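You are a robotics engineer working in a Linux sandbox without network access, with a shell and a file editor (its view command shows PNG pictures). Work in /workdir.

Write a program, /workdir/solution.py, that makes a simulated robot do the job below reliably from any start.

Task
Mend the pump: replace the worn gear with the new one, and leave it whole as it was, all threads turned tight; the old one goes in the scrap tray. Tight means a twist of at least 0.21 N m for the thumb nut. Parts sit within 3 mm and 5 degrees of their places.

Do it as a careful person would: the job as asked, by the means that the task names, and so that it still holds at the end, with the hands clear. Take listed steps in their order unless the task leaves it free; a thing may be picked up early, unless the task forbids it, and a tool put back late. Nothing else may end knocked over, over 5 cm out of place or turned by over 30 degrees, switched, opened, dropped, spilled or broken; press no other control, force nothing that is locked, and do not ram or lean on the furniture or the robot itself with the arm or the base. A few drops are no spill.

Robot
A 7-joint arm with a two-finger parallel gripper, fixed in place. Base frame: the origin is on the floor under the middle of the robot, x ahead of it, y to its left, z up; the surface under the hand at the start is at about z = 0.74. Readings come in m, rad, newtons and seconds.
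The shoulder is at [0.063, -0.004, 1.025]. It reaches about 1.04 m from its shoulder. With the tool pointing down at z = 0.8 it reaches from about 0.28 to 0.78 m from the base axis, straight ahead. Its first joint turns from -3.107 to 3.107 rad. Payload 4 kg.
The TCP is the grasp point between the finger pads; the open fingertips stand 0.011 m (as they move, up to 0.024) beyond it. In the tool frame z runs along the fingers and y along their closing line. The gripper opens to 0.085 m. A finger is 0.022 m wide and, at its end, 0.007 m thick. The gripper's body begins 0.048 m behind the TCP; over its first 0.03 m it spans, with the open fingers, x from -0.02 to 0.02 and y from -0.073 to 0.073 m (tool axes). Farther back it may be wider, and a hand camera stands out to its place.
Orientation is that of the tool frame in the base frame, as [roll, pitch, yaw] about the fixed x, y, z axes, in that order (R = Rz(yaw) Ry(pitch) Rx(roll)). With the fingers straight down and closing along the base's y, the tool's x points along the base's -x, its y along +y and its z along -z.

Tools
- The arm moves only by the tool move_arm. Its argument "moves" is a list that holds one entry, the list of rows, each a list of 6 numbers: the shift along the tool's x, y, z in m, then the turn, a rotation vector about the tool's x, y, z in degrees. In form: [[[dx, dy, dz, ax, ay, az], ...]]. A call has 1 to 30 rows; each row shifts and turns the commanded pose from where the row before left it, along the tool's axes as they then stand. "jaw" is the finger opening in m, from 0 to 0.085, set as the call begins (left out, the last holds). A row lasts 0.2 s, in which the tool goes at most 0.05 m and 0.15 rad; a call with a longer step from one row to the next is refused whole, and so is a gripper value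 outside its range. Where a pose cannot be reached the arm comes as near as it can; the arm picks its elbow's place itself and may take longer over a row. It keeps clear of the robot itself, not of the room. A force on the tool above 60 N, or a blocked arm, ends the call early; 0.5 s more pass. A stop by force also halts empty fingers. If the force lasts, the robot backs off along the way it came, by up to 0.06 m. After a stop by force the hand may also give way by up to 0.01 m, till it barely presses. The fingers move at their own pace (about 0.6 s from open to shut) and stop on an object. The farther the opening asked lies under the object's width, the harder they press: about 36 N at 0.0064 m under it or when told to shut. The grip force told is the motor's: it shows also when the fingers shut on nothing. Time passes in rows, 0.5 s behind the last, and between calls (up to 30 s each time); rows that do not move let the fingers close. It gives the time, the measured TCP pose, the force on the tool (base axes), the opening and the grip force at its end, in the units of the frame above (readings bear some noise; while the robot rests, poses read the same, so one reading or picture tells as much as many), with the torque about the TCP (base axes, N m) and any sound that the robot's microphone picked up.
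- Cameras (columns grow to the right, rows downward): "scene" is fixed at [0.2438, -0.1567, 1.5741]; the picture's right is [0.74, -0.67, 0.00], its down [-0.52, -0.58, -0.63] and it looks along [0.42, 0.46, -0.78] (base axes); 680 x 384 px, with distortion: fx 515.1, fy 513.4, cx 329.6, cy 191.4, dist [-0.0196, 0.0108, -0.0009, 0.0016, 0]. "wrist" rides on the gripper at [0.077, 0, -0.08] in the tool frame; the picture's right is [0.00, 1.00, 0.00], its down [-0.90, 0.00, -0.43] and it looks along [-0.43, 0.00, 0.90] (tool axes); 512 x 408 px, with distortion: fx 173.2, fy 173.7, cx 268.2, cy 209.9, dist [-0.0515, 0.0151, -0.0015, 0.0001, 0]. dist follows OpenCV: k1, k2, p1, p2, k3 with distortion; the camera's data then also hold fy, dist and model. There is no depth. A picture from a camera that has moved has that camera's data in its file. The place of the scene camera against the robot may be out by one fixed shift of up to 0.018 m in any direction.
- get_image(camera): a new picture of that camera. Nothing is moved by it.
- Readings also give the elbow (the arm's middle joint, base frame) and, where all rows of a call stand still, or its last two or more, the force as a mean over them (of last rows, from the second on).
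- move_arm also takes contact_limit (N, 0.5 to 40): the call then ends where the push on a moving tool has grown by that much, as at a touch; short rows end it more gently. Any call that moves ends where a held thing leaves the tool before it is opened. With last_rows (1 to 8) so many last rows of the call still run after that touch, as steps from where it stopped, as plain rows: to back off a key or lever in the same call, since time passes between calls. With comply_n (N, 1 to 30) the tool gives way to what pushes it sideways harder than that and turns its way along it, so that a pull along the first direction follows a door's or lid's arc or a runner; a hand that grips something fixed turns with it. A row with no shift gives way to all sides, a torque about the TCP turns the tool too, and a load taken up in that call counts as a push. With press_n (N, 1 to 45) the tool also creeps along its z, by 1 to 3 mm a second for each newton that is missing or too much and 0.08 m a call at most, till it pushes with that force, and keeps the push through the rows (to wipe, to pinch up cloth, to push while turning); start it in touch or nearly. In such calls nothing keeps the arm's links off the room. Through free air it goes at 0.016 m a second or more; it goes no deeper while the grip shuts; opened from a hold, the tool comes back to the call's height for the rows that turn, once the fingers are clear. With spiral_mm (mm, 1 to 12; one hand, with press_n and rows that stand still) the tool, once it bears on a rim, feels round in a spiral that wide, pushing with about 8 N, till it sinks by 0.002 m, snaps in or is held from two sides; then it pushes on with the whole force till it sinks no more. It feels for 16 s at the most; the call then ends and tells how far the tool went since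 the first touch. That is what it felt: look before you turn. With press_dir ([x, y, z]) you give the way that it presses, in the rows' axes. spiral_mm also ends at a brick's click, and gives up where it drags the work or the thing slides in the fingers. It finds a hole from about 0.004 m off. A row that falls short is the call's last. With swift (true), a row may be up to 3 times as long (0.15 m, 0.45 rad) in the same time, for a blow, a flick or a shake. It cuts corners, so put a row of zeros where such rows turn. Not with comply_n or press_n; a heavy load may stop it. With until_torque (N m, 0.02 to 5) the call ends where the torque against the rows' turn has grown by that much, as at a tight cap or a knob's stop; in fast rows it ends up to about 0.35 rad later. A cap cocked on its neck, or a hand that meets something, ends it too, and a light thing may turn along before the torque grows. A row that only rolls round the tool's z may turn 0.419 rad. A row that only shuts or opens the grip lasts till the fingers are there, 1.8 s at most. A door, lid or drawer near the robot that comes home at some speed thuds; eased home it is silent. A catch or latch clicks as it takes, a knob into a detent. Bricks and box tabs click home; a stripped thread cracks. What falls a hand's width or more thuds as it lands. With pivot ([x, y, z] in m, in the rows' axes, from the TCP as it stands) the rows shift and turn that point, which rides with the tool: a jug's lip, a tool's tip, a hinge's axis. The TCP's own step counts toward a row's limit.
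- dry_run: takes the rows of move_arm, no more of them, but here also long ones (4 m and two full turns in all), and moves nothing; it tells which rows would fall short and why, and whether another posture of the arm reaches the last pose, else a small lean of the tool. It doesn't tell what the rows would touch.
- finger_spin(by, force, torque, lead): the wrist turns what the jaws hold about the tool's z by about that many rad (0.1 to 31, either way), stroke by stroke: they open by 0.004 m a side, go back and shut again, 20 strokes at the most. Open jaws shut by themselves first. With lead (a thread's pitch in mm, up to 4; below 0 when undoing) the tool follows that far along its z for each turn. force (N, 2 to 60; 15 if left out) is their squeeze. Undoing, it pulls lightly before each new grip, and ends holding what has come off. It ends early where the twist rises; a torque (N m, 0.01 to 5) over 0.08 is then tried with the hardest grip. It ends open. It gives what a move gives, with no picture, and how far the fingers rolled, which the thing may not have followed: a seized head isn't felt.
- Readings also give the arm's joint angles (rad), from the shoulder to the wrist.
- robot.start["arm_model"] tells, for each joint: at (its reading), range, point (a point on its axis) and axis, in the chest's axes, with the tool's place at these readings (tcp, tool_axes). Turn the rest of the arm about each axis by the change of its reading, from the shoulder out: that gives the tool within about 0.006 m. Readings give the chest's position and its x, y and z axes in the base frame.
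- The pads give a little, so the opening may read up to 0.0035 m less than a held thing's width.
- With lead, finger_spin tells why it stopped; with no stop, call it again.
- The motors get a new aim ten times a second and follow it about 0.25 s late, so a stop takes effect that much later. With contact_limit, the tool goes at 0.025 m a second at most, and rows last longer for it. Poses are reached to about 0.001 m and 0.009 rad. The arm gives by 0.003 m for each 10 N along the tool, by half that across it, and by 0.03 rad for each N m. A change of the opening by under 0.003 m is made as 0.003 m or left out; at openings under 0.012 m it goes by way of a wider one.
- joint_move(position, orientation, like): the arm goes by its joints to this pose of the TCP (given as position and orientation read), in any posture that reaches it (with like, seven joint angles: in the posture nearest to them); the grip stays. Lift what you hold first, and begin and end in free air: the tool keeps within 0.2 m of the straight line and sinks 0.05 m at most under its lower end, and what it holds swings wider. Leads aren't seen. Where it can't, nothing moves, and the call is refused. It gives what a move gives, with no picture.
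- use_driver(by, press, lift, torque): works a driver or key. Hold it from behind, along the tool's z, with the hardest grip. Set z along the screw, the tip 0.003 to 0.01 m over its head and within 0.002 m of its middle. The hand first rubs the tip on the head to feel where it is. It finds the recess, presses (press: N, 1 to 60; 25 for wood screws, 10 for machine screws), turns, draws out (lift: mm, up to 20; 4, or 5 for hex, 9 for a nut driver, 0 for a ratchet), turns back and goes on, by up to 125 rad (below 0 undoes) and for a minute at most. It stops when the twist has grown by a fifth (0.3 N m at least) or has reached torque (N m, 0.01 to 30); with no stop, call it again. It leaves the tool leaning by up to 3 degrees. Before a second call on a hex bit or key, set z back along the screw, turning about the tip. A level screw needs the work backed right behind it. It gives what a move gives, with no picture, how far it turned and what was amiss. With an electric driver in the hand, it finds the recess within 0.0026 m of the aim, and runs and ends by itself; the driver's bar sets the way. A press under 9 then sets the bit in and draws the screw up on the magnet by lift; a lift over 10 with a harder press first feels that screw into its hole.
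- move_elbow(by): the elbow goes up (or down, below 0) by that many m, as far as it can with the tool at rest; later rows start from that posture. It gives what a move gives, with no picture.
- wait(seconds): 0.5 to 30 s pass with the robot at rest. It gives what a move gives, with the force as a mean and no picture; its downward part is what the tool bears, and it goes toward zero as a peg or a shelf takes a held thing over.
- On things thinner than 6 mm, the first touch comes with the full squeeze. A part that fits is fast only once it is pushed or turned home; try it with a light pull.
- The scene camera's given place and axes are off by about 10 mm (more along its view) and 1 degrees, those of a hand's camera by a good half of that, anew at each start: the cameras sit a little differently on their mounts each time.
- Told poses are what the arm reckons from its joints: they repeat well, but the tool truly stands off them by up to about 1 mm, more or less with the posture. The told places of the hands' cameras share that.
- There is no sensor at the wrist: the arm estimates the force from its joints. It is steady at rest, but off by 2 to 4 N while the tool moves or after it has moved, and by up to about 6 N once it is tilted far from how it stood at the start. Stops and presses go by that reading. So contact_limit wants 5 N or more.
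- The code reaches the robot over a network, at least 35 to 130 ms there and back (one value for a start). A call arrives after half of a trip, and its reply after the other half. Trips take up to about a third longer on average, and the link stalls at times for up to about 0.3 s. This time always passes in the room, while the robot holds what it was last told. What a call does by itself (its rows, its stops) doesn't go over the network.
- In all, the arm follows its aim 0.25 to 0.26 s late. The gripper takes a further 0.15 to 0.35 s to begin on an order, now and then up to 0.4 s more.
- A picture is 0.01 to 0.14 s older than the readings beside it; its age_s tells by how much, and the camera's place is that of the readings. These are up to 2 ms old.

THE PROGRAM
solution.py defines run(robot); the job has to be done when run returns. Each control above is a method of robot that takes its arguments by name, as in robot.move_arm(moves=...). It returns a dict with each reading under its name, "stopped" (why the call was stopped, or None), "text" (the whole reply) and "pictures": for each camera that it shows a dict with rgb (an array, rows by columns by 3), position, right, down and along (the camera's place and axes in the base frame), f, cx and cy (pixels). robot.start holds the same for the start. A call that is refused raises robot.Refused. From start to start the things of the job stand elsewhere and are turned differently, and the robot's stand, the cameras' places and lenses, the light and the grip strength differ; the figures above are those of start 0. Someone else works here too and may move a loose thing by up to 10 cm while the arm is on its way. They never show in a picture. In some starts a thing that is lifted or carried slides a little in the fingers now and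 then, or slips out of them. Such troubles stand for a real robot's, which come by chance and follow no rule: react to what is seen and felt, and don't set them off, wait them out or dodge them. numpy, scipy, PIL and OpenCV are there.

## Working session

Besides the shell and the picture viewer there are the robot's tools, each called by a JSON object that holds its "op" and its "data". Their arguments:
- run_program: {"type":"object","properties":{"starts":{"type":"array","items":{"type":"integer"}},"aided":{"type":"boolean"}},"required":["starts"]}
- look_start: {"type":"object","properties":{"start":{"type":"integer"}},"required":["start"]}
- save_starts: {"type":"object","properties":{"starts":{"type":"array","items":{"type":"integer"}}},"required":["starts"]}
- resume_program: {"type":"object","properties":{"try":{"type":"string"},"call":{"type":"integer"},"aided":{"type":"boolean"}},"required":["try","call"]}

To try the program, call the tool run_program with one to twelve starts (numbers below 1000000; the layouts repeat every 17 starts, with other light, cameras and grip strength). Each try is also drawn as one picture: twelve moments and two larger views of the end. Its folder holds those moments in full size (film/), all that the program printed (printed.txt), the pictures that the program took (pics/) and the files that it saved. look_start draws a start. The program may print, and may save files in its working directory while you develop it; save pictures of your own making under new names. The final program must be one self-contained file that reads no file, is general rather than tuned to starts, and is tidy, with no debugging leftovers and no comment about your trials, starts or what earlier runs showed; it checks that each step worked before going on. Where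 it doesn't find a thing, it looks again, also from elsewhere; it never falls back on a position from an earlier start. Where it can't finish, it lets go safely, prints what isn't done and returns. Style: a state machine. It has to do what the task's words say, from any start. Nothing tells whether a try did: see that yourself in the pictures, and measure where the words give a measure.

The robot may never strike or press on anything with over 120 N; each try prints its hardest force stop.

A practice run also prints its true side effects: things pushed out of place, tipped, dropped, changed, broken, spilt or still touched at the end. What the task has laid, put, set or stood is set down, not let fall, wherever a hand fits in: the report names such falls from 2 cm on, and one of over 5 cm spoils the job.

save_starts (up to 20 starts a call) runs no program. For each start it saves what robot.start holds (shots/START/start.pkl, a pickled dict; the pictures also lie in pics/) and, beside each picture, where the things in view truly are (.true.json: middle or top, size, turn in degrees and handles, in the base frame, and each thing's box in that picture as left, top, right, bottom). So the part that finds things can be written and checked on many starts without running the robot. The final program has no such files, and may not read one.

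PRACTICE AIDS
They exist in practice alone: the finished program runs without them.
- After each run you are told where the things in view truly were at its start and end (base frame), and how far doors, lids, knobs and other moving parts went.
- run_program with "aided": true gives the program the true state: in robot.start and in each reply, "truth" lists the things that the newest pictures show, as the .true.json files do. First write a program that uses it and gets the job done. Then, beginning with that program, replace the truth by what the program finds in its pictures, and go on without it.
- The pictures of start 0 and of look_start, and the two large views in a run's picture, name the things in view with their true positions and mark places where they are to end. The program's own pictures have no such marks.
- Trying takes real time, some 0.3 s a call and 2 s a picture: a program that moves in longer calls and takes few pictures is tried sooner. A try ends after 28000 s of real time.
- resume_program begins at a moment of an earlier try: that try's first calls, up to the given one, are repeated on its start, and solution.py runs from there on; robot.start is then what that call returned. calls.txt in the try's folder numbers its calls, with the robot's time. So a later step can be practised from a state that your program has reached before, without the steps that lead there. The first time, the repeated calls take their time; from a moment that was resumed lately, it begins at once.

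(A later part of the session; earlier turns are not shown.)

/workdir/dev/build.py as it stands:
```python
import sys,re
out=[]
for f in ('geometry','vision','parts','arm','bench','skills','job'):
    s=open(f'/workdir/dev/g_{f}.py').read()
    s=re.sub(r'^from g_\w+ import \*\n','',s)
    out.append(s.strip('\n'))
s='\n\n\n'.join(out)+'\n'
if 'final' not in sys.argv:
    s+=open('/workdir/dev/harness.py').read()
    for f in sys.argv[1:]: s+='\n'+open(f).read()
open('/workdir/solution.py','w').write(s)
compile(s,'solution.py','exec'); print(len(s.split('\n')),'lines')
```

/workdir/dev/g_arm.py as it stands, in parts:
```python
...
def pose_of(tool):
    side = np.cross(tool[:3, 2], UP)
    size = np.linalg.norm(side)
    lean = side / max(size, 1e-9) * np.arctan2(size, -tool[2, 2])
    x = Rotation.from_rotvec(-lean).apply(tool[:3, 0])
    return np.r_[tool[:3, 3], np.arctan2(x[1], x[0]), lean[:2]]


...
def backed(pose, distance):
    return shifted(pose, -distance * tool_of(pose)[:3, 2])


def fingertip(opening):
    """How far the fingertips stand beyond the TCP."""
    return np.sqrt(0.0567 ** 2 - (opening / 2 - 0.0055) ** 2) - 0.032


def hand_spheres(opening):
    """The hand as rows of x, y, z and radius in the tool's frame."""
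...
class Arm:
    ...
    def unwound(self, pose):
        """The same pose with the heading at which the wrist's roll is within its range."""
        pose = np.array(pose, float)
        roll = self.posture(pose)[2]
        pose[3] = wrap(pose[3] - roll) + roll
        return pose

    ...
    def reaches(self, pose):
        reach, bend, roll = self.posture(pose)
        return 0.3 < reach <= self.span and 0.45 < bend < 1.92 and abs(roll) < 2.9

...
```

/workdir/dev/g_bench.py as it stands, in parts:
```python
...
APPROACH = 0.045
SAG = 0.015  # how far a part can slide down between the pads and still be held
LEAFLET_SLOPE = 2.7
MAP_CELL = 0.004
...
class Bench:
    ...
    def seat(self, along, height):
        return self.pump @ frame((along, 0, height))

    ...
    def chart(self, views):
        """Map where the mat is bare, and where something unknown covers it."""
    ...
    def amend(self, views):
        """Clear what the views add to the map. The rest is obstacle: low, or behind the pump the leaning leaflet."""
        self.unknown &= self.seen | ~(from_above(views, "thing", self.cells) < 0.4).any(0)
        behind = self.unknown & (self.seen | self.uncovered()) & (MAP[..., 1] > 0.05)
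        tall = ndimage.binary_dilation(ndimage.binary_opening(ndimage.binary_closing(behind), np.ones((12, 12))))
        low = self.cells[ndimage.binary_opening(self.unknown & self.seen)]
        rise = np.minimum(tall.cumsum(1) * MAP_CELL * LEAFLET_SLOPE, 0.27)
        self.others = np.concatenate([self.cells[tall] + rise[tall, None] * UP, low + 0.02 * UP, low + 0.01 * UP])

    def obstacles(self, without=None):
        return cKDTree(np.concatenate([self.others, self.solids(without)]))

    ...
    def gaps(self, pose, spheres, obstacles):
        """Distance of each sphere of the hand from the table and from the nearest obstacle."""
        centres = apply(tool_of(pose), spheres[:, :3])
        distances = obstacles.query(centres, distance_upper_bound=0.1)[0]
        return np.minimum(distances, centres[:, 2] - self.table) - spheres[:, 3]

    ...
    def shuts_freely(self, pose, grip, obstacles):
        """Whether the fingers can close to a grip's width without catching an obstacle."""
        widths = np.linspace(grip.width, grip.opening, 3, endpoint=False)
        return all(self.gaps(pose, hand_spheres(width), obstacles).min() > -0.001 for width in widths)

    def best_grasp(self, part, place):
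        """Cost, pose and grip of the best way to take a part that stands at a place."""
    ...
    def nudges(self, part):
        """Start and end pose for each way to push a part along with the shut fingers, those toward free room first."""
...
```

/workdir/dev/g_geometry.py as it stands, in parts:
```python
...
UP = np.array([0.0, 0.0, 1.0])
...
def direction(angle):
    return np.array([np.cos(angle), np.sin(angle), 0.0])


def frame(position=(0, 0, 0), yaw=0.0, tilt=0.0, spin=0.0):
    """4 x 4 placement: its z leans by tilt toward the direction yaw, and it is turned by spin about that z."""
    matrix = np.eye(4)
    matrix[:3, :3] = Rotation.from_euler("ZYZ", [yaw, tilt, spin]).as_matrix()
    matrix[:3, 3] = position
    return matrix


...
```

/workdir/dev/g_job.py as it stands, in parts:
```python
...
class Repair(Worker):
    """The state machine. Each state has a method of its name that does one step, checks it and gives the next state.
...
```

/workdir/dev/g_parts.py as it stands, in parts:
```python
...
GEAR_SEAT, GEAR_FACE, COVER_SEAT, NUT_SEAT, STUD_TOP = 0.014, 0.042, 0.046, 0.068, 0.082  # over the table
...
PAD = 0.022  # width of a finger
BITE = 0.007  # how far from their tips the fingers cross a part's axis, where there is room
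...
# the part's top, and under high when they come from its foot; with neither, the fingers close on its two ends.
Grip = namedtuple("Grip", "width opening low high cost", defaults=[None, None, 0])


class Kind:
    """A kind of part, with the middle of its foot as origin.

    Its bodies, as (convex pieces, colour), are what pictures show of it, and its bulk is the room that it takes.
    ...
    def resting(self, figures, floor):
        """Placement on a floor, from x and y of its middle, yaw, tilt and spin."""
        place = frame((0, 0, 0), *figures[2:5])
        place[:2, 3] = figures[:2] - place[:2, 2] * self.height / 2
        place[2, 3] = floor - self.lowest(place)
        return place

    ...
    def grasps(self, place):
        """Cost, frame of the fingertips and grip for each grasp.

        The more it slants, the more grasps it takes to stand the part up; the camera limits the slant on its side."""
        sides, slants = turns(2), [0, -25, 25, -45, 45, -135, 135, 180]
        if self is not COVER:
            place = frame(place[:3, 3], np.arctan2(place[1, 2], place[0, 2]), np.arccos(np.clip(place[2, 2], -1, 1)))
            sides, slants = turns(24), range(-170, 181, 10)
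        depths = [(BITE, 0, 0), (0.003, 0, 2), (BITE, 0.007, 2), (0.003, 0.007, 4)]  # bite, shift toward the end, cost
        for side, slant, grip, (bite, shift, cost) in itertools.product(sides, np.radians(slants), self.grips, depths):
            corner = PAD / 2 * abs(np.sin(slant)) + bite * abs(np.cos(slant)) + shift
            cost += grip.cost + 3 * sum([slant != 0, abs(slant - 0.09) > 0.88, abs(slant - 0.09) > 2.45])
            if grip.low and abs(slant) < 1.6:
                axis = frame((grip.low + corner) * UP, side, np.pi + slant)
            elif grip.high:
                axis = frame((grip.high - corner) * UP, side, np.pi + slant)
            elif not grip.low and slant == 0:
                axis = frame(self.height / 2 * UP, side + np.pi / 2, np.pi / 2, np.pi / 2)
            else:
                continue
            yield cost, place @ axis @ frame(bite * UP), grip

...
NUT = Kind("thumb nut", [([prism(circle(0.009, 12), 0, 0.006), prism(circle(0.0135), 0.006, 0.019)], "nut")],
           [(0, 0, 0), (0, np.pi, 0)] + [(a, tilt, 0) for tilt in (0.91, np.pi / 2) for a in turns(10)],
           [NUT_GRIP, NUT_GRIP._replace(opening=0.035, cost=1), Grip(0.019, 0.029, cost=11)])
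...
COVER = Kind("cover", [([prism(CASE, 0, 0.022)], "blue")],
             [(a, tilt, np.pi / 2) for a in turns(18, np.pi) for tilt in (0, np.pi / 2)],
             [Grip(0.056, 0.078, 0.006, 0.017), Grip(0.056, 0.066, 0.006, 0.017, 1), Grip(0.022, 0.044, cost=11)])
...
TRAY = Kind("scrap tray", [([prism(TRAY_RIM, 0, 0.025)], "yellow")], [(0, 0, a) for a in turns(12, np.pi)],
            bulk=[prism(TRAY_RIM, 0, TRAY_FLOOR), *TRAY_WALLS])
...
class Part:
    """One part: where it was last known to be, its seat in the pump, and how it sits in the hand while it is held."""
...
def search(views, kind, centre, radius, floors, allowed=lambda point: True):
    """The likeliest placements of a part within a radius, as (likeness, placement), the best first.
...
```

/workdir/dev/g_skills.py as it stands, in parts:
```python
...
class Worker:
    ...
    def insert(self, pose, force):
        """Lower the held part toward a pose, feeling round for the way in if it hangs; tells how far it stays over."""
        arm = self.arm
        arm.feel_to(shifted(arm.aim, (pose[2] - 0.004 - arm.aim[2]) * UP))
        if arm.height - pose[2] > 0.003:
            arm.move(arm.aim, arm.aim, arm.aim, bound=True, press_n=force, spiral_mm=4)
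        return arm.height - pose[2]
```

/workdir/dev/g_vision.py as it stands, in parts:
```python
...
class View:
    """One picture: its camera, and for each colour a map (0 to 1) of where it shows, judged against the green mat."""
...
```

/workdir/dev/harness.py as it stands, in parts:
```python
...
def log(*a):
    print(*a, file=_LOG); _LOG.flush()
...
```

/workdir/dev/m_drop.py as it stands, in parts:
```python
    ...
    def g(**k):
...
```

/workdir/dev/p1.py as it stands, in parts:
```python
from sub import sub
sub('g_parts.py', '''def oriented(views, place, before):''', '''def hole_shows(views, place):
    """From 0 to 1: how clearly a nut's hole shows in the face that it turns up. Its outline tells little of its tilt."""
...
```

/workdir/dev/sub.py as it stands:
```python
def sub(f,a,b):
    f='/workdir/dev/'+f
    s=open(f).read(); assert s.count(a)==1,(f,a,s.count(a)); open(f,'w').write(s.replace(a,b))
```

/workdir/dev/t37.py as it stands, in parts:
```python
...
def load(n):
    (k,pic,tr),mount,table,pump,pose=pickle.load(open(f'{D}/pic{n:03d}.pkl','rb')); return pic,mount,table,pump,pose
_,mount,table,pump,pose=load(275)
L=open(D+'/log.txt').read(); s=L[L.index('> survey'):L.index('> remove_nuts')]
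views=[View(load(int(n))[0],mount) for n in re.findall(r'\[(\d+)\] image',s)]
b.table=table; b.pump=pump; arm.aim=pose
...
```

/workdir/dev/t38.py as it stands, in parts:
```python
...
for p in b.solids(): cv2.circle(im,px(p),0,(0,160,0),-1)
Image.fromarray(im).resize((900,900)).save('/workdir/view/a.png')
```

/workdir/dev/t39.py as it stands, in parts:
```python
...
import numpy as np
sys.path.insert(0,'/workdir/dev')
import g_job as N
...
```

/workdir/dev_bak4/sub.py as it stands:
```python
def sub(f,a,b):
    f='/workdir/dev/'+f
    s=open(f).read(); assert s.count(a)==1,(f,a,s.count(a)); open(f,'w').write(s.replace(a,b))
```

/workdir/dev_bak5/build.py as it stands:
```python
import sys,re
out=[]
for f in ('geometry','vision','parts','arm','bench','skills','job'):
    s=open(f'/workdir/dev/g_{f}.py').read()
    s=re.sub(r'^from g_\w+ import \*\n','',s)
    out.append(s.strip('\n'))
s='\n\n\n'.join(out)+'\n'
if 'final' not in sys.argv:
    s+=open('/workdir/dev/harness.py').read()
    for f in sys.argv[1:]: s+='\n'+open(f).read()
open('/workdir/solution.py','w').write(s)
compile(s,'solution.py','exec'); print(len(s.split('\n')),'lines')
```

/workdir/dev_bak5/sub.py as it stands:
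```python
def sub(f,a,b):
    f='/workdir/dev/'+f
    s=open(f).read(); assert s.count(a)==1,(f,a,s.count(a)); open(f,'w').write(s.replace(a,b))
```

```bash
cd /workdir/dev; sed -n 183,204p ../runs/047_start3/log.txt | cut -c1-200; cat > t40.py <<'E'
import sys,pickle,re; sys.path.insert(0,'/workdir/dev')
from g_job import *
from PIL import Image
np.set_printoptions(suppress=True,precision=4,linewidth=200)
st=pickle.load(open('/workdir/shots/3/start.pkl','rb'))
class R: start=st; Refused=RuntimeError
job=Repair(R); b=job.bench; arm=job.arm
D='/workdir/runs/047_start3'
def load(n):
    (k,pic,tr),mount,table,pump,pose=pickle.load(open(f'{D}/pic{n:03d}.pkl','rb')); return pic,mount,table,pump,pose
_,mount,table,pump,pose=load(125)
L=open(D+'/log.txt').read(); s=L[L.index('> survey'):L.index('> remove_nuts')]
views=[View(load(int(n))[0],mount) for n in re.findall(r'\[(\d+)\] image',s)]
b.table=table; b.pump=pump; arm.aim=pose
tray=Part(TRAY,frame([0.7,-0.04,table],0,0,np.radians(90))); cover=Part(COVER,seat=b.seat(0,COVER_SEAT))
b.parts=[tray,cover]; b.chart(views)
for x in (0.766,0.7746,0.779,0.785):
  for tilt in (np.pi,np.radians(177),0):
    nut=Part(NUT,NUT.resting(np.r_[x,0.2483,0,tilt,0],table)); b.parts=[tray,cover,nut]
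    print(x,tilt,b.best_grasp(nut,nut.place), len(b.nudges(nut)))
for y in (0.2,0.25,0.3): o=b.others[abs(b.others[:,1]-y)<0.003]; print(y,o[np.argsort(o[:,0])][:60:6,[0,2]].T)
ims=[load(n)[0]['rgb'] for n in (106,119,121,123,125,117)]
Image.fromarray(np.vstack([np.hstack(ims[:3]),np.hstack(ims[3:6])])).save('/workdir/view/a.png')
E
python3 t40.py
```

```text
> remove_nuts (real 347)
  [130] move9 {'jaw': 0.085} t=266.1 p=[0.6558 0.266  0.8983] o=[3.142, -0.002, -0.529] q7=-1.10 q3=-0.4 F=[0.0, -0.6, 1.0] Mz=0.0 w=0.0848 
  [131] image 
        T thumb nut [0.778, 0.248, 0.75] y-151.0 t180
  [132] move6 {'jaw': 0.085} t=268.3 p=[0.7749 0.196  0.899 ] o=[-3.041, -0.101, -0.527] q7=-0.87 q3=-0.4 F=[-0.5, 0.2, 0.6] Mz=0.01 w=0.0848 
  [133] image
  [134] move6 {'jaw': 0.085} t=270.6 p=[0.776  0.3354 0.8995] o=[-2.901, -0.169, -0.548] q7=-1.04 q3=-0.4 F=[-0.4, -0.7, 0.2] Mz=0.03 w=0.0848 
  [135] image
  search thumb nut 3 0.73 [0.7794 0.2483 0.7488] t180 y-178.3 | 0.65 [0.7805 0.2483 0.7488] t0 y1.6 | 0.65 [0.7802 0.2468 0.7521] t53 y61.5
< identify 0.8318075910210609 [0.7794 0.2483 0.7488] t180 askew True
> pick thumb nut (real 356)
  [136] move5 {'jaw': 0.085} t=273.0 p=[0.6606 0.2699 0.8994] o=[-3.136, 0.003, -0.526] q7=-1.10 q3=-0.4 F=[-0.8, -0.8, 0.8] Mz=0.03 w=0.0848 
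  [137] image
  [138] move6 {'jaw': 0.085} t=275.2 p=[0.7805 0.2015 0.8992] o=[-3.034, -0.108, -0.527] q7=-0.87 q3=-0.4 F=[-1.5, -0.6, 0.9] Mz=0.1 w=0.0848 
  [139] image
  [140] move6 {'jaw': 0.085} t=278.1 p=[0.7815 0.3394 0.8994] o=[-2.887, -0.176, -0.55] q7=-1.04 q3=-0.4 F=[-0.4, 0.0, 0.3] Mz=0.02 w=0.0848 
  [141] image
  search thumb nut 3 0.24 [0.9809 0.26   0.7528] t90 y-120.6 | 0.23 [0.9784 0.2591 0.7528] t90 y115.8 | 0.23 [0.9802 0.2616 0.7522] t52 y-98.4
  search thumb nut 3 0.74 [0.7793 0.2483 0.7418] t3 y0.8 | 0.74 [0.7791 0.2482 0.7477] t177 y-179.5 | 0.74 [0.7778 0.2491 0.7456] t54 y-43.0
< identify 0.768703192770481 [0.7791 0.2482 0.7477] t177 askew True
> nudge thumb nut (real 367)
!! SETBACK the hand doesn't fit in at the thumb nut
0.766 3.141592653589793 (np.float64(9.376585593905252), array([ 0.7565,  0.2538,  0.7673,  2.618 , -0.3491, -0.6046]), Grip(width=0.0275, opening=0.035, low=0.0035, high=0.0165, cost=1)) 0
0.766 3.0892327760299634 (np.float64(9.043133199848656), array([ 0.7555,  0.2538,  0.7675,  2.6084, -0.3531, -0.6547]), Grip(width=0.0275, opening=0.044, low=0.0035, high=0.0165, cost=0)) 0
0.766 0 (np.float64(4.386076043813696), array([ 0.7577,  0.2505,  0.7691, -0.2618, -0.1355, -0.5058]), Grip(width=0.0275, opening=0.044, low=0.0035, high=0.0165, cost=0)) 0
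0.7746 3.141592653589793 (np.float64(14.885114713397794), array([ 0.7716,  0.2483,  0.7744,  3.1416,  0.    , -0.1745]), Grip(width=0.0275, opening=0.035, low=0.0035, high=0.0165, cost=1)) 0
0.7746 3.0892327760299634 (np.float64(13.635512511448288), array([ 0.7594,  0.2564,  0.7726, -0.5359, -0.4427, -0.8045]), Grip(width=0.0275, opening=0.035, low=0.0035, high=0.0165, cost=1)) 0
0.7746 0 (np.float64(8.937400811637167), array([ 0.7674,  0.2483,  0.7762,  3.1416,  0.    , -0.3491]), Grip(width=0.0275, opening=0.044, low=0.0035, high=0.0165, cost=0)) 0
0.779 3.141592653589793 (inf, None, None) 0
0.779 3.0892327760299634 (inf, None, None) 0
0.779 0 (inf, None, None) 0
0.785 3.141592653589793 (inf, None, None) 0
0.785 3.0892327760299634 (inf, None, None) 0
0.785 0 (inf, None, None) 0
0.2 [[0.786  0.794  0.802  0.81   0.818  0.826  0.834  0.858  0.882  0.906 ]
 [0.7501 0.7717 0.7933 0.8149 0.7493 0.8581 0.7593 0.9445 1.0093 1.0093]]
0.25 [[0.7859 0.7899 0.7939 0.7979 0.8019 0.8059 0.8099 0.8139 0.8179 0.8219]
 [0.7501 0.7493 0.7493 0.7493 0.7493 0.7493 0.7493 0.7493 0.7493 0.7493]]
0.3 [[0.7819 0.7899 0.7979 0.8059 0.8139 0.8219 0.8299 0.8379 0.8459 0.8539]
 [0.7501 0.7493 0.7493 0.7493 0.7493 0.7493 0.7493 0.7493 0.7493 0.9445]]
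```

View /workdir/view/a.png

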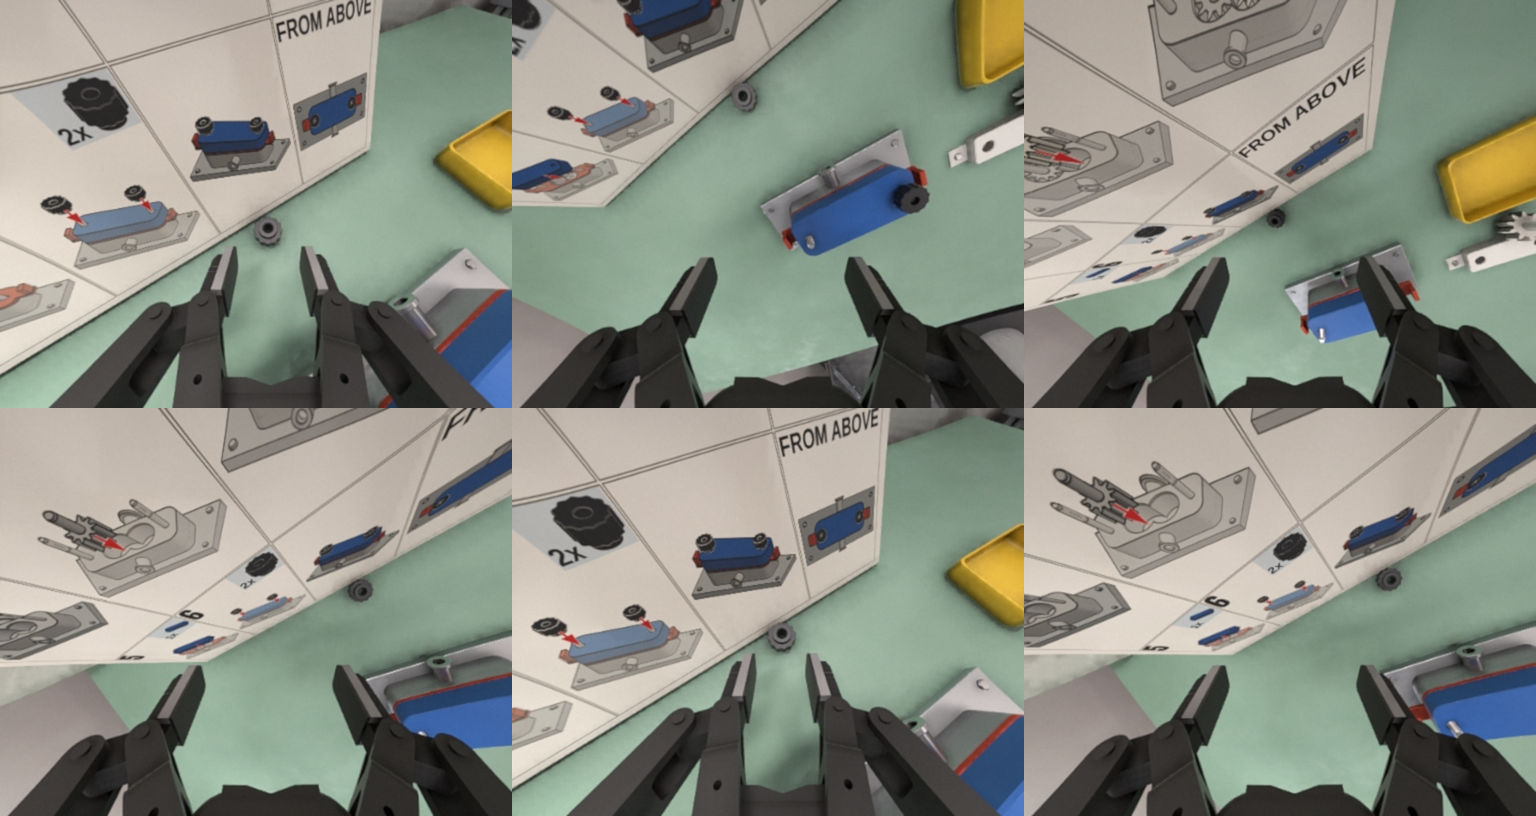

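```bash
cd /workdir; python3 - <<'E'
import glob,re,numpy as np,collections
from scipy.spatial.transform import Rotation as Ro
C=collections.defaultdict(list)
for f in sorted(glob.glob('runs/0[234]*/log.txt')):
    if f<'runs/025': continue
    L=open(f).read().split('\n'); kind=None; tilt=None; z=None
    for i,l in enumerate(L):
        m=re.match(r'> pick (.*) \(real',l)
        if m: kind=m[1]; tilt=None
        m=re.match(r'< identify [\d.]+ \[(.*)\] t(\d+) askew (\w+)',l)
        if m and kind: tilt=int(m[2]); z=float(m[1].split()[2])
        if re.match(r'> (unscrew|run_down|tighten)',l): kind=None
        if kind and tilt is not None and "move1 {'jaw': 0}" in l and "contact_limit': 8" in L[i-1]:
            o=eval(re.search(r'o=(\[.*?\])',l)[1]); lean=np.degrees(np.arccos(-Ro.from_euler('xyz',o).as_matrix()[2,2]))
            w=float(re.search(r' w=([\d.]+)',l)[1])
            ok=L[i+1].startswith('> lift'); 
            if ok and ('SETBACK' in L[i+3]): ok='lost'
            C[kind,int(round(tilt/30)*30),int(round(lean/15)*15),z>0.772 if kind!='cover' else z>0.772].append((ok,w,f[5:-8]))
for k in sorted(C):
    v=C[k]; bad=[x for x in v if x[0] is not True]
    print(k,len(v),'bad',len(bad),bad[:4])
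E
```

```text
('cover', 0, 0, False) 58 bad 9 [('lost', 0.0559, '028_start6'), (False, 0.056, '037_start0'), (False, 0.0561, '037_start1'), (False, 0.0559, '037_start10')]
('cover', 0, 15, False) 1 bad 0 []
('cover', 90, 45, True) 6 bad 0 []
('cover', 150, 30, False) 1 bad 0 []
('cover', 180, 0, False) 1 bad 0 []
('cover', 180, 30, False) 2 bad 0 []
('cover', 180, 45, False) 3 bad 0 []
('new gear', 0, 0, False) 34 bad 7 [(False, 0.0119, '037_start0'), (False, 0.012, '037_start1'), (False, 0.0121, '037_start10'), (False, 0.012, '037_start15')]
('new gear', 0, 0, True) 2 bad 0 []
('new gear', 0, 15, False) 1 bad 0 []
('new gear', 30, 0, False) 6 bad 0 []
('new gear', 30, 0, True) 1 bad 0 []
('new gear', 30, 15, True) 1 bad 0 []
('new gear', 30, 30, False) 2 bad 0 []
('new gear', 60, 15, False) 1 bad 0 []
('new gear', 60, 60, True) 1 bad 0 []
('new gear', 90, 0, False) 1 bad 0 []
('new gear', 90, 45, False) 2 bad 0 []
('new gear', 120, 0, False) 1 bad 0 []
('thumb nut', 0, 0, False) 167 bad 15 [(False, 0.0, '028_start6'), (False, 0.0276, '037_start0'), (False, 0.028, '037_start0'), (False, 0.0276, '037_start1')]
('thumb nut', 0, 15, False) 1 bad 0 []
('thumb nut', 60, 0, False) 8 bad 0 []
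('thumb nut', 60, 15, False) 3 bad 0 []
('thumb nut', 60, 45, False) 1 bad 0 []
('thumb nut', 60, 60, False) 29 bad 0 []
('thumb nut', 90, 0, False) 3 bad 0 []
('thumb nut', 90, 0, True) 1 bad 0 []
('thumb nut', 90, 15, False) 1 bad 0 []
('thumb nut', 90, 45, False) 11 bad 0 []
('thumb nut', 90, 45, True) 1 bad 1 [(False, 0.0148, '047_start9')]
('thumb nut', 180, 45, False) 9 bad 2 [('lost', 0.0268, '047_start3'), (False, 0.0208, '047_start3')]
('worn gear', 0, 0, False) 40 bad 0 []
('worn gear', 0, 15, False) 1 bad 0 []
('worn gear', 0, 15, True) 1 bad 0 []
('worn gear', 30, 0, False) 17 bad 0 []
('worn gear', 30, 0, True) 1 bad 0 []
('worn gear', 30, 15, True) 1 bad 0 []
('worn gear', 30, 30, False) 10 bad 0 []
('worn gear', 60, 15, False) 2 bad 1 [(False, 0.0, '045_start16')]
('worn gear', 60, 30, False) 2 bad 1 [(False, 0.0, '045_start16')]
('worn gear', 60, 45, False) 1 bad 0 []
('worn gear', 90, 0, False) 9 bad 1 [(False, 0.0, '045_start0')]
('worn gear', 90, 15, False) 10 bad 1 [(False, 0.0, '045_start13')]
('worn gear', 90, 30, False) 3 bad 0 []
('worn gear', 90, 45, False) 3 bad 1 [(False, 0.0, '045_start14')]
('worn gear', 120, 0, False) 3 bad 0 []
('worn gear', 120, 15, False) 4 bad 1 [(False, 0.0, '045_start0')]
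('worn gear', 120, 30, False) 4 bad 1 [(False, 0.0437, '045_start0')]
```

```bash
cd /workdir/dev; python3 - <<'E'
from sub import sub
sub('g_parts.py','''        depths = [(BITE, 0, 0), (0.003, 0, 2), (BITE, 0.007, 2), (0.003, 0.007, 4)]  # bite, shift toward the end, cost
        for side, slant, grip, (bite, shift, cost) in itertools.product(sides, np.radians(slants), self.grips, depths):
            corner = PAD / 2 * abs(np.sin(slant)) + bite * abs(np.cos(slant)) + shift
            cost += grip.cost + 3 * sum([slant != 0, abs(slant - 0.09) > 0.88, abs(slant - 0.09) > 2.45])
            if grip.low and abs(slant) < 1.6:
                axis = frame((grip.low + corner) * UP, side, np.pi + slant)
            elif grip.high:
                axis = frame((grip.high - corner) * UP, side, np.pi + slant)
''','''        for side, slant, grip, purchase in itertools.product(sides, np.radians(slants), self.grips, PURCHASES):
            bite, shift, aside, cost = purchase
            corner = PAD / 2 * abs(np.sin(slant)) + bite * abs(np.cos(slant)) + shift
            offset = aside * np.cos(slant) * direction(side)
            cost += grip.cost + 3 * sum([slant != 0, abs(slant - 0.09) > 0.88, abs(slant - 0.09) > 2.45])
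            if grip.low and abs(slant) < 1.6:
                axis = frame((grip.low + corner) * UP + offset, side, np.pi + slant)
            elif grip.high:
                axis = frame((grip.high - corner) * UP + offset, side, np.pi + slant)
''')
sub('g_parts.py','''Grip = namedtuple("Grip", "width opening low high cost", defaults=[None, None, 0])
''','''Grip = namedtuple("Grip", "width opening low high cost", defaults=[None, None, 0])

# Where the pads take a part: bite, shift toward its end, shift to its side, and cost. All but the first save room.
PURCHASES = [(BITE, 0, 0, 0), (0.003, 0, 0, 2), (BITE, 0.007, 0, 2), (0.003, 0.007, 0, 4),
             (BITE, 0, 0.006, 7), (BITE, 0, -0.006, 7)]
''')
E
sed -i 's/for x in (0.766,0.7746,0.779,0.785)/import time\nfor x in (0.766,0.7746,0.779,0.781)/; s/print(x,tilt,b.best_grasp(nut,nut.place), len(b.nudges(nut)))/t=time.time(); print(x,round(tilt,2),b.best_grasp(nut,nut.place),round(time.time()-t,1))/' t40.py; python3 t40.py | head -12 | cut -c1-200
```

```text
0.766 3.14 (np.float64(9.376585593905252), array([ 0.7565,  0.2538,  0.7673,  2.618 , -0.3491, -0.6046]), Grip(width=0.0275, opening=0.035, low=0.0035, high=0.0165, cost=1)) 0.5
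0.766 3.09 (np.float64(9.043133199848656), array([ 0.7555,  0.2538,  0.7675,  2.6084, -0.3531, -0.6547]), Grip(width=0.0275, opening=0.044, low=0.0035, high=0.0165, cost=0)) 0.5
0.766 0 (np.float64(4.386076043813696), array([ 0.7577,  0.2505,  0.7691, -0.2618, -0.1355, -0.5058]), Grip(width=0.0275, opening=0.044, low=0.0035, high=0.0165, cost=0)) 0.5
0.7746 3.14 (np.float64(14.885114713397794), array([ 0.7716,  0.2483,  0.7744,  3.1416,  0.    , -0.1745]), Grip(width=0.0275, opening=0.035, low=0.0035, high=0.0165, cost=1)) 1.0
0.7746 3.09 (np.float64(13.635512511448288), array([ 0.7594,  0.2564,  0.7726, -0.5359, -0.4427, -0.8045]), Grip(width=0.0275, opening=0.035, low=0.0035, high=0.0165, cost=1)) 1.0
0.7746 0 (np.float64(8.937400811637167), array([ 0.7674,  0.2483,  0.7762,  3.1416,  0.    , -0.3491]), Grip(width=0.0275, opening=0.044, low=0.0035, high=0.0165, cost=0)) 1.0
0.779 3.14 (inf, None, None) 1.2
0.779 3.09 (inf, None, None) 1.2
0.779 0 (inf, None, None) 1.2
0.781 3.14 (inf, None, None) 1.3
0.781 3.09 (inf, None, None) 1.4
0.781 0 (inf, None, None) 1.4
```

```bash
cd /workdir/dev; cat > t41.py <<'E'
exec(open('t40.py').read().split("import time")[0])
for x in (0.7746,0.779):
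    nut=Part(NUT,NUT.resting(np.r_[x,0.2483,0,np.pi,0],table)); b.parts=[tray,cover,nut]; obs=b.obstacles(nut); out=[]
    for cost,tips,grip in NUT.grasps(nut.place):
        if tips[2,2]<-0.55:
            pose=arm.unwound(pose_of(tips @ frame(-fingertip(grip.width)*UP)))
            if arm.reaches(pose):
                sp=hand_spheres(grip.opening); g=b.gaps(pose,sp,obs); g2=b.gaps(backed(pose,APPROACH/2),sp,obs)
                out.append((round(min(g.min(),g2.min())*1000,1),cost,pose,sp[g.argmin()],b.shuts_freely(pose,grip,obs),arm.reaches(backed(pose,APPROACH))))
    out.sort(key=lambda o:-o[0])
    for o in out[:6]: print(x,*o)
E
python3 t41.py
```

```text
0.7746 1.8 14 [ 0.7709  0.2483  0.7744  3.1416  0.     -0.1745] [-0.008   0.021   0.0204  0.0038] True True
0.7746 1.8 17 [ 0.7657  0.2483  0.7674  3.1416  0.     -0.1745] [-0.008   0.021   0.0204  0.0038] True True
0.7746 1.6 16 [ 0.7657  0.2483  0.7674  3.1416  0.     -0.1745] [-0.008   0.0255  0.0192  0.0038] True True
0.7746 1.5 14 [ 0.7615  0.2518  0.7743 -0.2618 -0.1807 -0.6743] [ 0.008  -0.021   0.0204  0.0038] True True
0.7746 1.4 17 [ 0.7595  0.2523  0.7673 -0.2618 -0.1807 -0.6743] [ 0.     -0.021   0.0204  0.0038] True True
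0.7746 1.3 12 [ 0.7716  0.2483  0.7744  3.1416  0.     -0.1745] [-0.008   0.021   0.0134  0.0038] True True
0.779 -0.3 12 [ 0.7684  0.2511  0.7743 -0.2618 -0.1807 -0.6743] [ 0.     -0.021   0.0204  0.0038] True True
0.779 -0.4 16 [ 0.7675  0.2483  0.7682  3.1416  0.     -0.3491] [-0.008   0.0255  0.0192  0.0038] False True
0.779 -0.4 11 [ 0.776   0.2483  0.7744  3.1416  0.     -0.1745] [-0.008   0.0255  0.0192  0.0038] False True
0.779 -0.6 13 [ 0.7753  0.2483  0.7744  3.1416  0.     -0.1745] [-0.008   0.0255  0.0192  0.0038] False True
0.779 -0.7 12 [ 0.776   0.2483  0.7744  3.1416  0.     -0.1745] [-0.008   0.021   0.0134  0.0038] True True
0.779 -0.7 14 [ 0.7753  0.2483  0.7744  3.1416  0.     -0.1745] [-0.008   0.021   0.0134  0.0038] True True
```

```bash
cd /workdir/dev; python3 - <<'E'
from sub import sub
sub('g_bench.py','''        tall = ndimage.binary_dilation(ndimage.binary_opening(ndimage.binary_closing(behind), np.ones((12, 12))))
        low = self.cells[ndimage.binary_opening(self.unknown & self.seen)]
        rise = np.minimum(tall.cumsum(1) * MAP_CELL * LEAFLET_SLOPE, 0.27)
        self.others = np.concatenate([self.cells[tall] + rise[tall, None] * UP, low + 0.02 * UP, low + 0.01 * UP])
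''','''        tall = ndimage.binary_opening(ndimage.binary_closing(behind), np.ones((12, 12)))
        taken = tall | ndimage.binary_opening(self.unknown & self.seen)
        height = np.where(tall, np.minimum((tall.cumsum(1) - 1) * MAP_CELL * LEAFLET_SLOPE, 0.27), 0.02)
        self.others = np.concatenate([self.cells[taken] + share * height[taken, None] * UP for share in (0.5, 1)])
''')
sub('g_bench.py','LEAFLET_SLOPE = 2.7','LEAFLET_SLOPE = 3.1')
E
python3 t40.py | cut -c1-200; grep -h leaflet /workdir/shots/3/pics/*scene*.true.json | head -3; python3 - <<'E'
import json,glob
for f in glob.glob('/workdir/shots/3/pics/*.true.json'):
    d=json.load(open(f)); 
    for t in (d if isinstance(d,list) else d.get('things',[])):
        if 'leaf' in t.get('name',''): print(t)
E
```

```text
0.766 3.14 (np.float64(7.877885322788134), array([ 0.7567,  0.2576,  0.7657, -0.7854, -0.6171, -0.6171]), Grip(width=0.0275, opening=0.044, low=0.0035, high=0.0165, cost=0)) 0.4
0.766 3.09 (np.float64(7.746494193687068), array([ 0.7559,  0.2576,  0.7659, -0.8028, -0.6244, -0.6623]), Grip(width=0.0275, opening=0.044, low=0.0035, high=0.0165, cost=0)) 0.4
0.766 0 (np.float64(3.9796378173075144), array([ 0.7577,  0.2505,  0.7691, -0.2618, -0.1355, -0.5058]), Grip(width=0.0275, opening=0.044, low=0.0035, high=0.0165, cost=0)) 0.5
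0.7746 3.14 (np.float64(9.500551688303625), array([ 0.7633,  0.2548,  0.7657, -0.5236, -0.4363, -0.7557]), Grip(width=0.0275, opening=0.035, low=0.0035, high=0.0165, cost=1)) 0.6
0.7746 3.09 (np.float64(9.69688110846123), array([ 0.7624,  0.2548,  0.7658, -0.5359, -0.4427, -0.8045]), Grip(width=0.0275, opening=0.035, low=0.0035, high=0.0165, cost=1)) 0.6
0.7746 0 (np.float64(4.481560265630705), array([ 0.7663,  0.2505,  0.7691, -0.2618, -0.1355, -0.5058]), Grip(width=0.0275, opening=0.044, low=0.0035, high=0.0165, cost=0)) 0.6
0.779 3.14 (np.float64(11.823581353626752), array([ 0.765 ,  0.2564,  0.7657, -0.5236, -0.4363, -0.7557]), Grip(width=0.0275, opening=0.035, low=0.0035, high=0.0165, cost=1)) 0.8
0.779 3.09 (np.float64(12.030112576421088), array([ 0.7641,  0.2564,  0.7656, -0.5359, -0.4427, -0.8045]), Grip(width=0.0275, opening=0.035, low=0.0035, high=0.0165, cost=1)) 0.9
0.779 0 (np.float64(4.60668546673595), array([ 0.7705,  0.2483,  0.7691, -0.    , -0.    , -0.5236]), Grip(width=0.0275, opening=0.044, low=0.0035, high=0.0165, cost=0)) 0.6
0.781 3.14 (np.float64(12.35040713636892), array([ 0.7725,  0.2483,  0.7751,  0.    ,  0.    , -0.5236]), Grip(width=0.0275, opening=0.044, low=0.0035, high=0.0165, cost=0)) 0.9
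0.781 3.09 (np.float64(12.942567525684616), array([ 0.7738,  0.2483,  0.7755,  3.1416,  0.    , -0.4014]), Grip(width=0.0275, opening=0.044, low=0.0035, high=0.0165, cost=0)) 1.0
0.781 0 (np.float64(4.924786133903206), array([ 0.7725,  0.2483,  0.7691, -0.    , -0.    , -0.5236]), Grip(width=0.0275, opening=0.044, low=0.0035, high=0.0165, cost=0)) 0.6
0.2 [[0.79   0.802  0.814  0.826  0.838  0.85   0.862  0.874  0.886  0.898 ]
 [0.7393 0.7765 0.7765 0.8509 0.8137 0.9253 0.9625 0.9997 0.8743 1.0093]]
0.25 [[0.7899 0.7939 0.8019 0.8059 0.8139 0.8179 0.8259 0.8299 0.8379 0.8419]
 [0.7393 0.7517 0.7579 0.7641 0.7765 0.8261 0.8509 0.8013 0.8137 0.9005]]
0.3 [[0.7859 0.7979 0.8099 0.8219 0.8339 0.8459 0.8579 0.8699 0.8819 0.8939]
 [0.7393 0.7765 0.7765 0.8509 0.8137 0.9253 0.9625 0.8695 1.0093 0.8743]]
```

```bash
cd /workdir/dev; sed -i 's/LEAFLET_SLOPE = 3.1/LEAFLET_SLOPE = 2.9/' g_bench.py; python3 build.py final; awk 'length>120' ../solution.py; cp ../solution.py ../final_v4.py; md5sum ../solution.py; diff ../final_v3.py ../final_v4.py; python3 -m pyflakes ../solution.py 2>&1 | head
```

```text
1456 lines
cc8e778f576f6f5dbb2a823cf4ab7243  ../solution.py
238a239,242
> # Where the pads take a part: bite, shift toward its end, shift to its side, and cost. All but the first save room.
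> PURCHASES = [(BITE, 0, 0, 0), (0.003, 0, 0, 2), (BITE, 0.007, 0, 2), (0.003, 0.007, 0, 4),
>              (BITE, 0, 0.006, 7), (BITE, 0, -0.006, 7)]
> 
273,274c277,278
<         depths = [(BITE, 0, 0), (0.003, 0, 2), (BITE, 0.007, 2), (0.003, 0.007, 4)]  # bite, shift toward the end, cost
<         for side, slant, grip, (bite, shift, cost) in itertools.product(sides, np.radians(slants), self.grips, depths):
---
>         for side, slant, grip, purchase in itertools.product(sides, np.radians(slants), self.grips, PURCHASES):
>             bite, shift, aside, cost = purchase
275a280
>             offset = aside * np.cos(slant) * direction(side)
278c283
<                 axis = frame((grip.low + corner) * UP, side, np.pi + slant)
---
>                 axis = frame((grip.low + corner) * UP + offset, side, np.pi + slant)
280c285
<                 axis = frame((grip.high - corner) * UP, side, np.pi + slant)
---
>                 axis = frame((grip.high - corner) * UP + offset, side, np.pi + slant)
312c317
< WORN_GEAR = Kind("worn gear", [(WORN_WHEEL, "brown"), ([prism(circle(0.006, 12), 0.0495, 0.05)], "grey")],
---
> WORN_GEAR = Kind("worn gear", [(WORN_WHEEL, "brown"), ([prism(circle(0.006, 12), 0.036, 0.05)], "grey")],
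325a331
> TRAY_WALLS = [prism([a, b, 0.99 * a], 0, 0.025) for a, b in zip(TRAY_RIM, np.roll(TRAY_RIM, 1, 0))]
327c333
<             bulk=[prism([a, b, 0.99 * a], 0, 0.025) for a, b in zip(TRAY_RIM, np.roll(TRAY_RIM, 1, 0))])
---
>             bulk=[prism(TRAY_RIM, 0, TRAY_FLOOR), *TRAY_WALLS])
502c508
<         """With the elbow up: the wrist's distance from the shoulder, its bend and its roll."""
---
>         """With the elbow up: the wrist's distance from the shoulder, its bend (below 0 upward) and its roll."""
505,506c511
<         reach = np.linalg.norm(out)
<         over = UP - out * out[2] / reach ** 2
---
>         reach, level = np.linalg.norm(out), np.cross(UP, out) / np.linalg.norm(out[:2])
508,509c513,515
<         forearm = np.cos(angle) * out / reach - np.sin(angle) * over / np.linalg.norm(over)
<         return reach, np.arccos(forearm @ z), np.arctan2(np.cross(x, forearm) @ z, forearm @ x)
---
>         forearm = Rotation.from_rotvec(angle * level).apply(out / reach)
>         bend = np.copysign(np.arccos(forearm @ z), np.cross(forearm, z) @ level)
>         return reach, bend, np.arctan2(np.cross(x, forearm) @ z, forearm @ x)
632c638,640
< LEAFLET_SLOPE = 2.7
---
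> LEAFLET_SLOPE = 2.9
> MAP_CELL = 0.004
> MAP = np.dstack(np.mgrid[-0.5:0.5:MAP_CELL, -0.42:0.36:MAP_CELL, 0:1][..., 0])  # along and across from the pump
643a652
>         self.cells = self.seen = self.unknown = None  # the map, what the survey saw of it, and what may cover it
659a669,672
>     def uncovered(self):
>         """The cells of the map on which nothing known stands."""
>         return cKDTree(self.solids()[:, :2]).query(self.cells[..., :2], distance_upper_bound=0.02)[0] > 0.008
> 
661,675c674,690
<         """Whatever else covers the mat is an obstacle: low, or behind the pump the leaflet that leans back."""
<         cell = 0.004
<         along, across = np.meshgrid(np.arange(-0.5, 0.5, cell), np.arange(-0.42, 0.36, cell), indexing="ij")
<         grid = apply(self.pump, np.dstack([along, across, 0 * along]))
<         layers = from_above(views, "thing", grid)
<         mat = (layers < 0.4).any(0)
<         known = np.concatenate([self.solids(), *(apply(part.place, filled(part.kind.pieces)) for part in self.parts)])
<         unknown = ~mat & (cKDTree(known[:, :2]).query(grid[..., :2], distance_upper_bound=0.02)[0] > 0.008)
<         tall = ndimage.binary_opening(ndimage.binary_closing(unknown & (across > 0.05)), np.ones((12, 12)))
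<         tall = ndimage.binary_dilation(tall)
<         low = grid[ndimage.binary_opening(unknown & np.isfinite(layers).any(0))]
<         rise = np.minimum(tall.cumsum(1) * cell * LEAFLET_SLOPE, 0.27)
<         self.others = np.concatenate([grid[tall] + rise[tall, None] * UP, low + 0.02 * UP, low + 0.01 * UP])
<         front = across < -0.09
<         self.spots, self.room = grid[front], ndimage.distance_transform_edt(np.pad(mat, 1))[1:-1, 1:-1][front] * cell
---
>         """Map where the mat is bare, and where something unknown covers it."""
>         self.cells = apply(self.pump, MAP)
>         layers = from_above(views, "thing", self.cells)
>         mat, front = (layers < 0.4).any(0), MAP[..., 1] < -0.09
>         self.seen, self.unknown = np.isfinite(layers).any(0), ~mat & self.uncovered()
>         self.spots = self.cells[front]
>         self.room = ndimage.distance_transform_edt(np.pad(mat, 1))[1:-1, 1:-1][front] * MAP_CELL
>         self.amend(views)
> 
>     def amend(self, views):
>         """Clear what the views add to the map. The rest is obstacle: low, or behind the pump the leaning leaflet."""
>         self.unknown &= self.seen | ~(from_above(views, "thing", self.cells) < 0.4).any(0)
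>         behind = self.unknown & (self.seen | self.uncovered()) & (MAP[..., 1] > 0.05)
>         tall = ndimage.binary_opening(ndimage.binary_closing(behind), np.ones((12, 12)))
>         taken = tall | ndimage.binary_opening(self.unknown & self.seen)
>         height = np.where(tall, np.minimum((tall.cumsum(1) - 1) * MAP_CELL * LEAFLET_SLOPE, 0.27), 0.02)
>         self.others = np.concatenate([self.cells[taken] + share * height[taken, None] * UP for share in (0.5, 1)])
679a695,700
>     def floor(self, part, point):
>         """The height on which a part rests at a point: that of the table or of the tray's floor."""
>         trays = [other for other in self.parts if other.kind is TRAY and other is not part]
>         inside = any((abs(apply(np.linalg.inv(tray.place), point)[:2]) < np.max(TRAY_RIM, 0)).all() for tray in trays)
>         return self.table + TRAY_FLOOR * inside
> 
703a725,729
>     def shuts_freely(self, pose, grip, obstacles):
>         """Whether the fingers can close to a grip's width without catching an obstacle."""
>         widths = np.linspace(grip.width, grip.opening, 3, endpoint=False)
>         return all(self.gaps(pose, hand_spheres(width), obstacles).min() > -0.001 for width in widths)
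> 
712c738,739
<                 if cost < best[0] and self.arm.reaches(backed(pose, APPROACH)):
---
>                 if (cost < best[0] and self.arm.reaches(backed(pose, APPROACH))
>                         and self.shuts_freely(pose, grip, obstacles)):
824c851,854
<         return self.look_down(point, [0.08 * direction(yaw_of(self.bench.pump) + a - np.pi / 2) for a in turns(3)])
---
>         views = self.look_down(point, [0.08 * direction(yaw_of(self.bench.pump) + a - np.pi / 2) for a in turns(3)])
>         if views:
>             self.bench.amend(views)
>         return views
858c888,889
<         matches = ranked(search(views, kind, centre, radius, [bench.table], vacant), SURE, False) if views else []
---
>         floors = [bench.floor(part, centre)]
>         matches = ranked(search(views, kind, centre, radius, floors, vacant), SURE, False) if views else []
1076a1108
>         self.setbacks = Counter()  # of each state
1309,1310c1341,1344
<         if self.worn.seated or not self.scrapped():
<             self.pick(self.worn)
---
>         """A gear that has only fallen into the tray is taken up again and set down, as long as there are tries left."""
>         worn, tries_left = self.worn, self.setbacks[State.SCRAP_WORN_GEAR] < PATIENCE
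>         if worn.seated or not self.scrapped() or worn.askew and tries_left:
>             self.pick(worn)
1313a1348,1349
>         if worn.askew:
>             print("The worn gear stays in the tray as it fell.")
1404c1440
<         state, setbacks = State.FIND_PUMP, Counter()
---
>         state = State.FIND_PUMP
1411,1412c1447,1448
<                 setbacks[state] += 1
<                 if setbacks[state] > PATIENCE:
---
>                 self.setbacks[state] += 1
>                 if self.setbacks[state] > PATIENCE:
python3.13: No module named pyflakes
```

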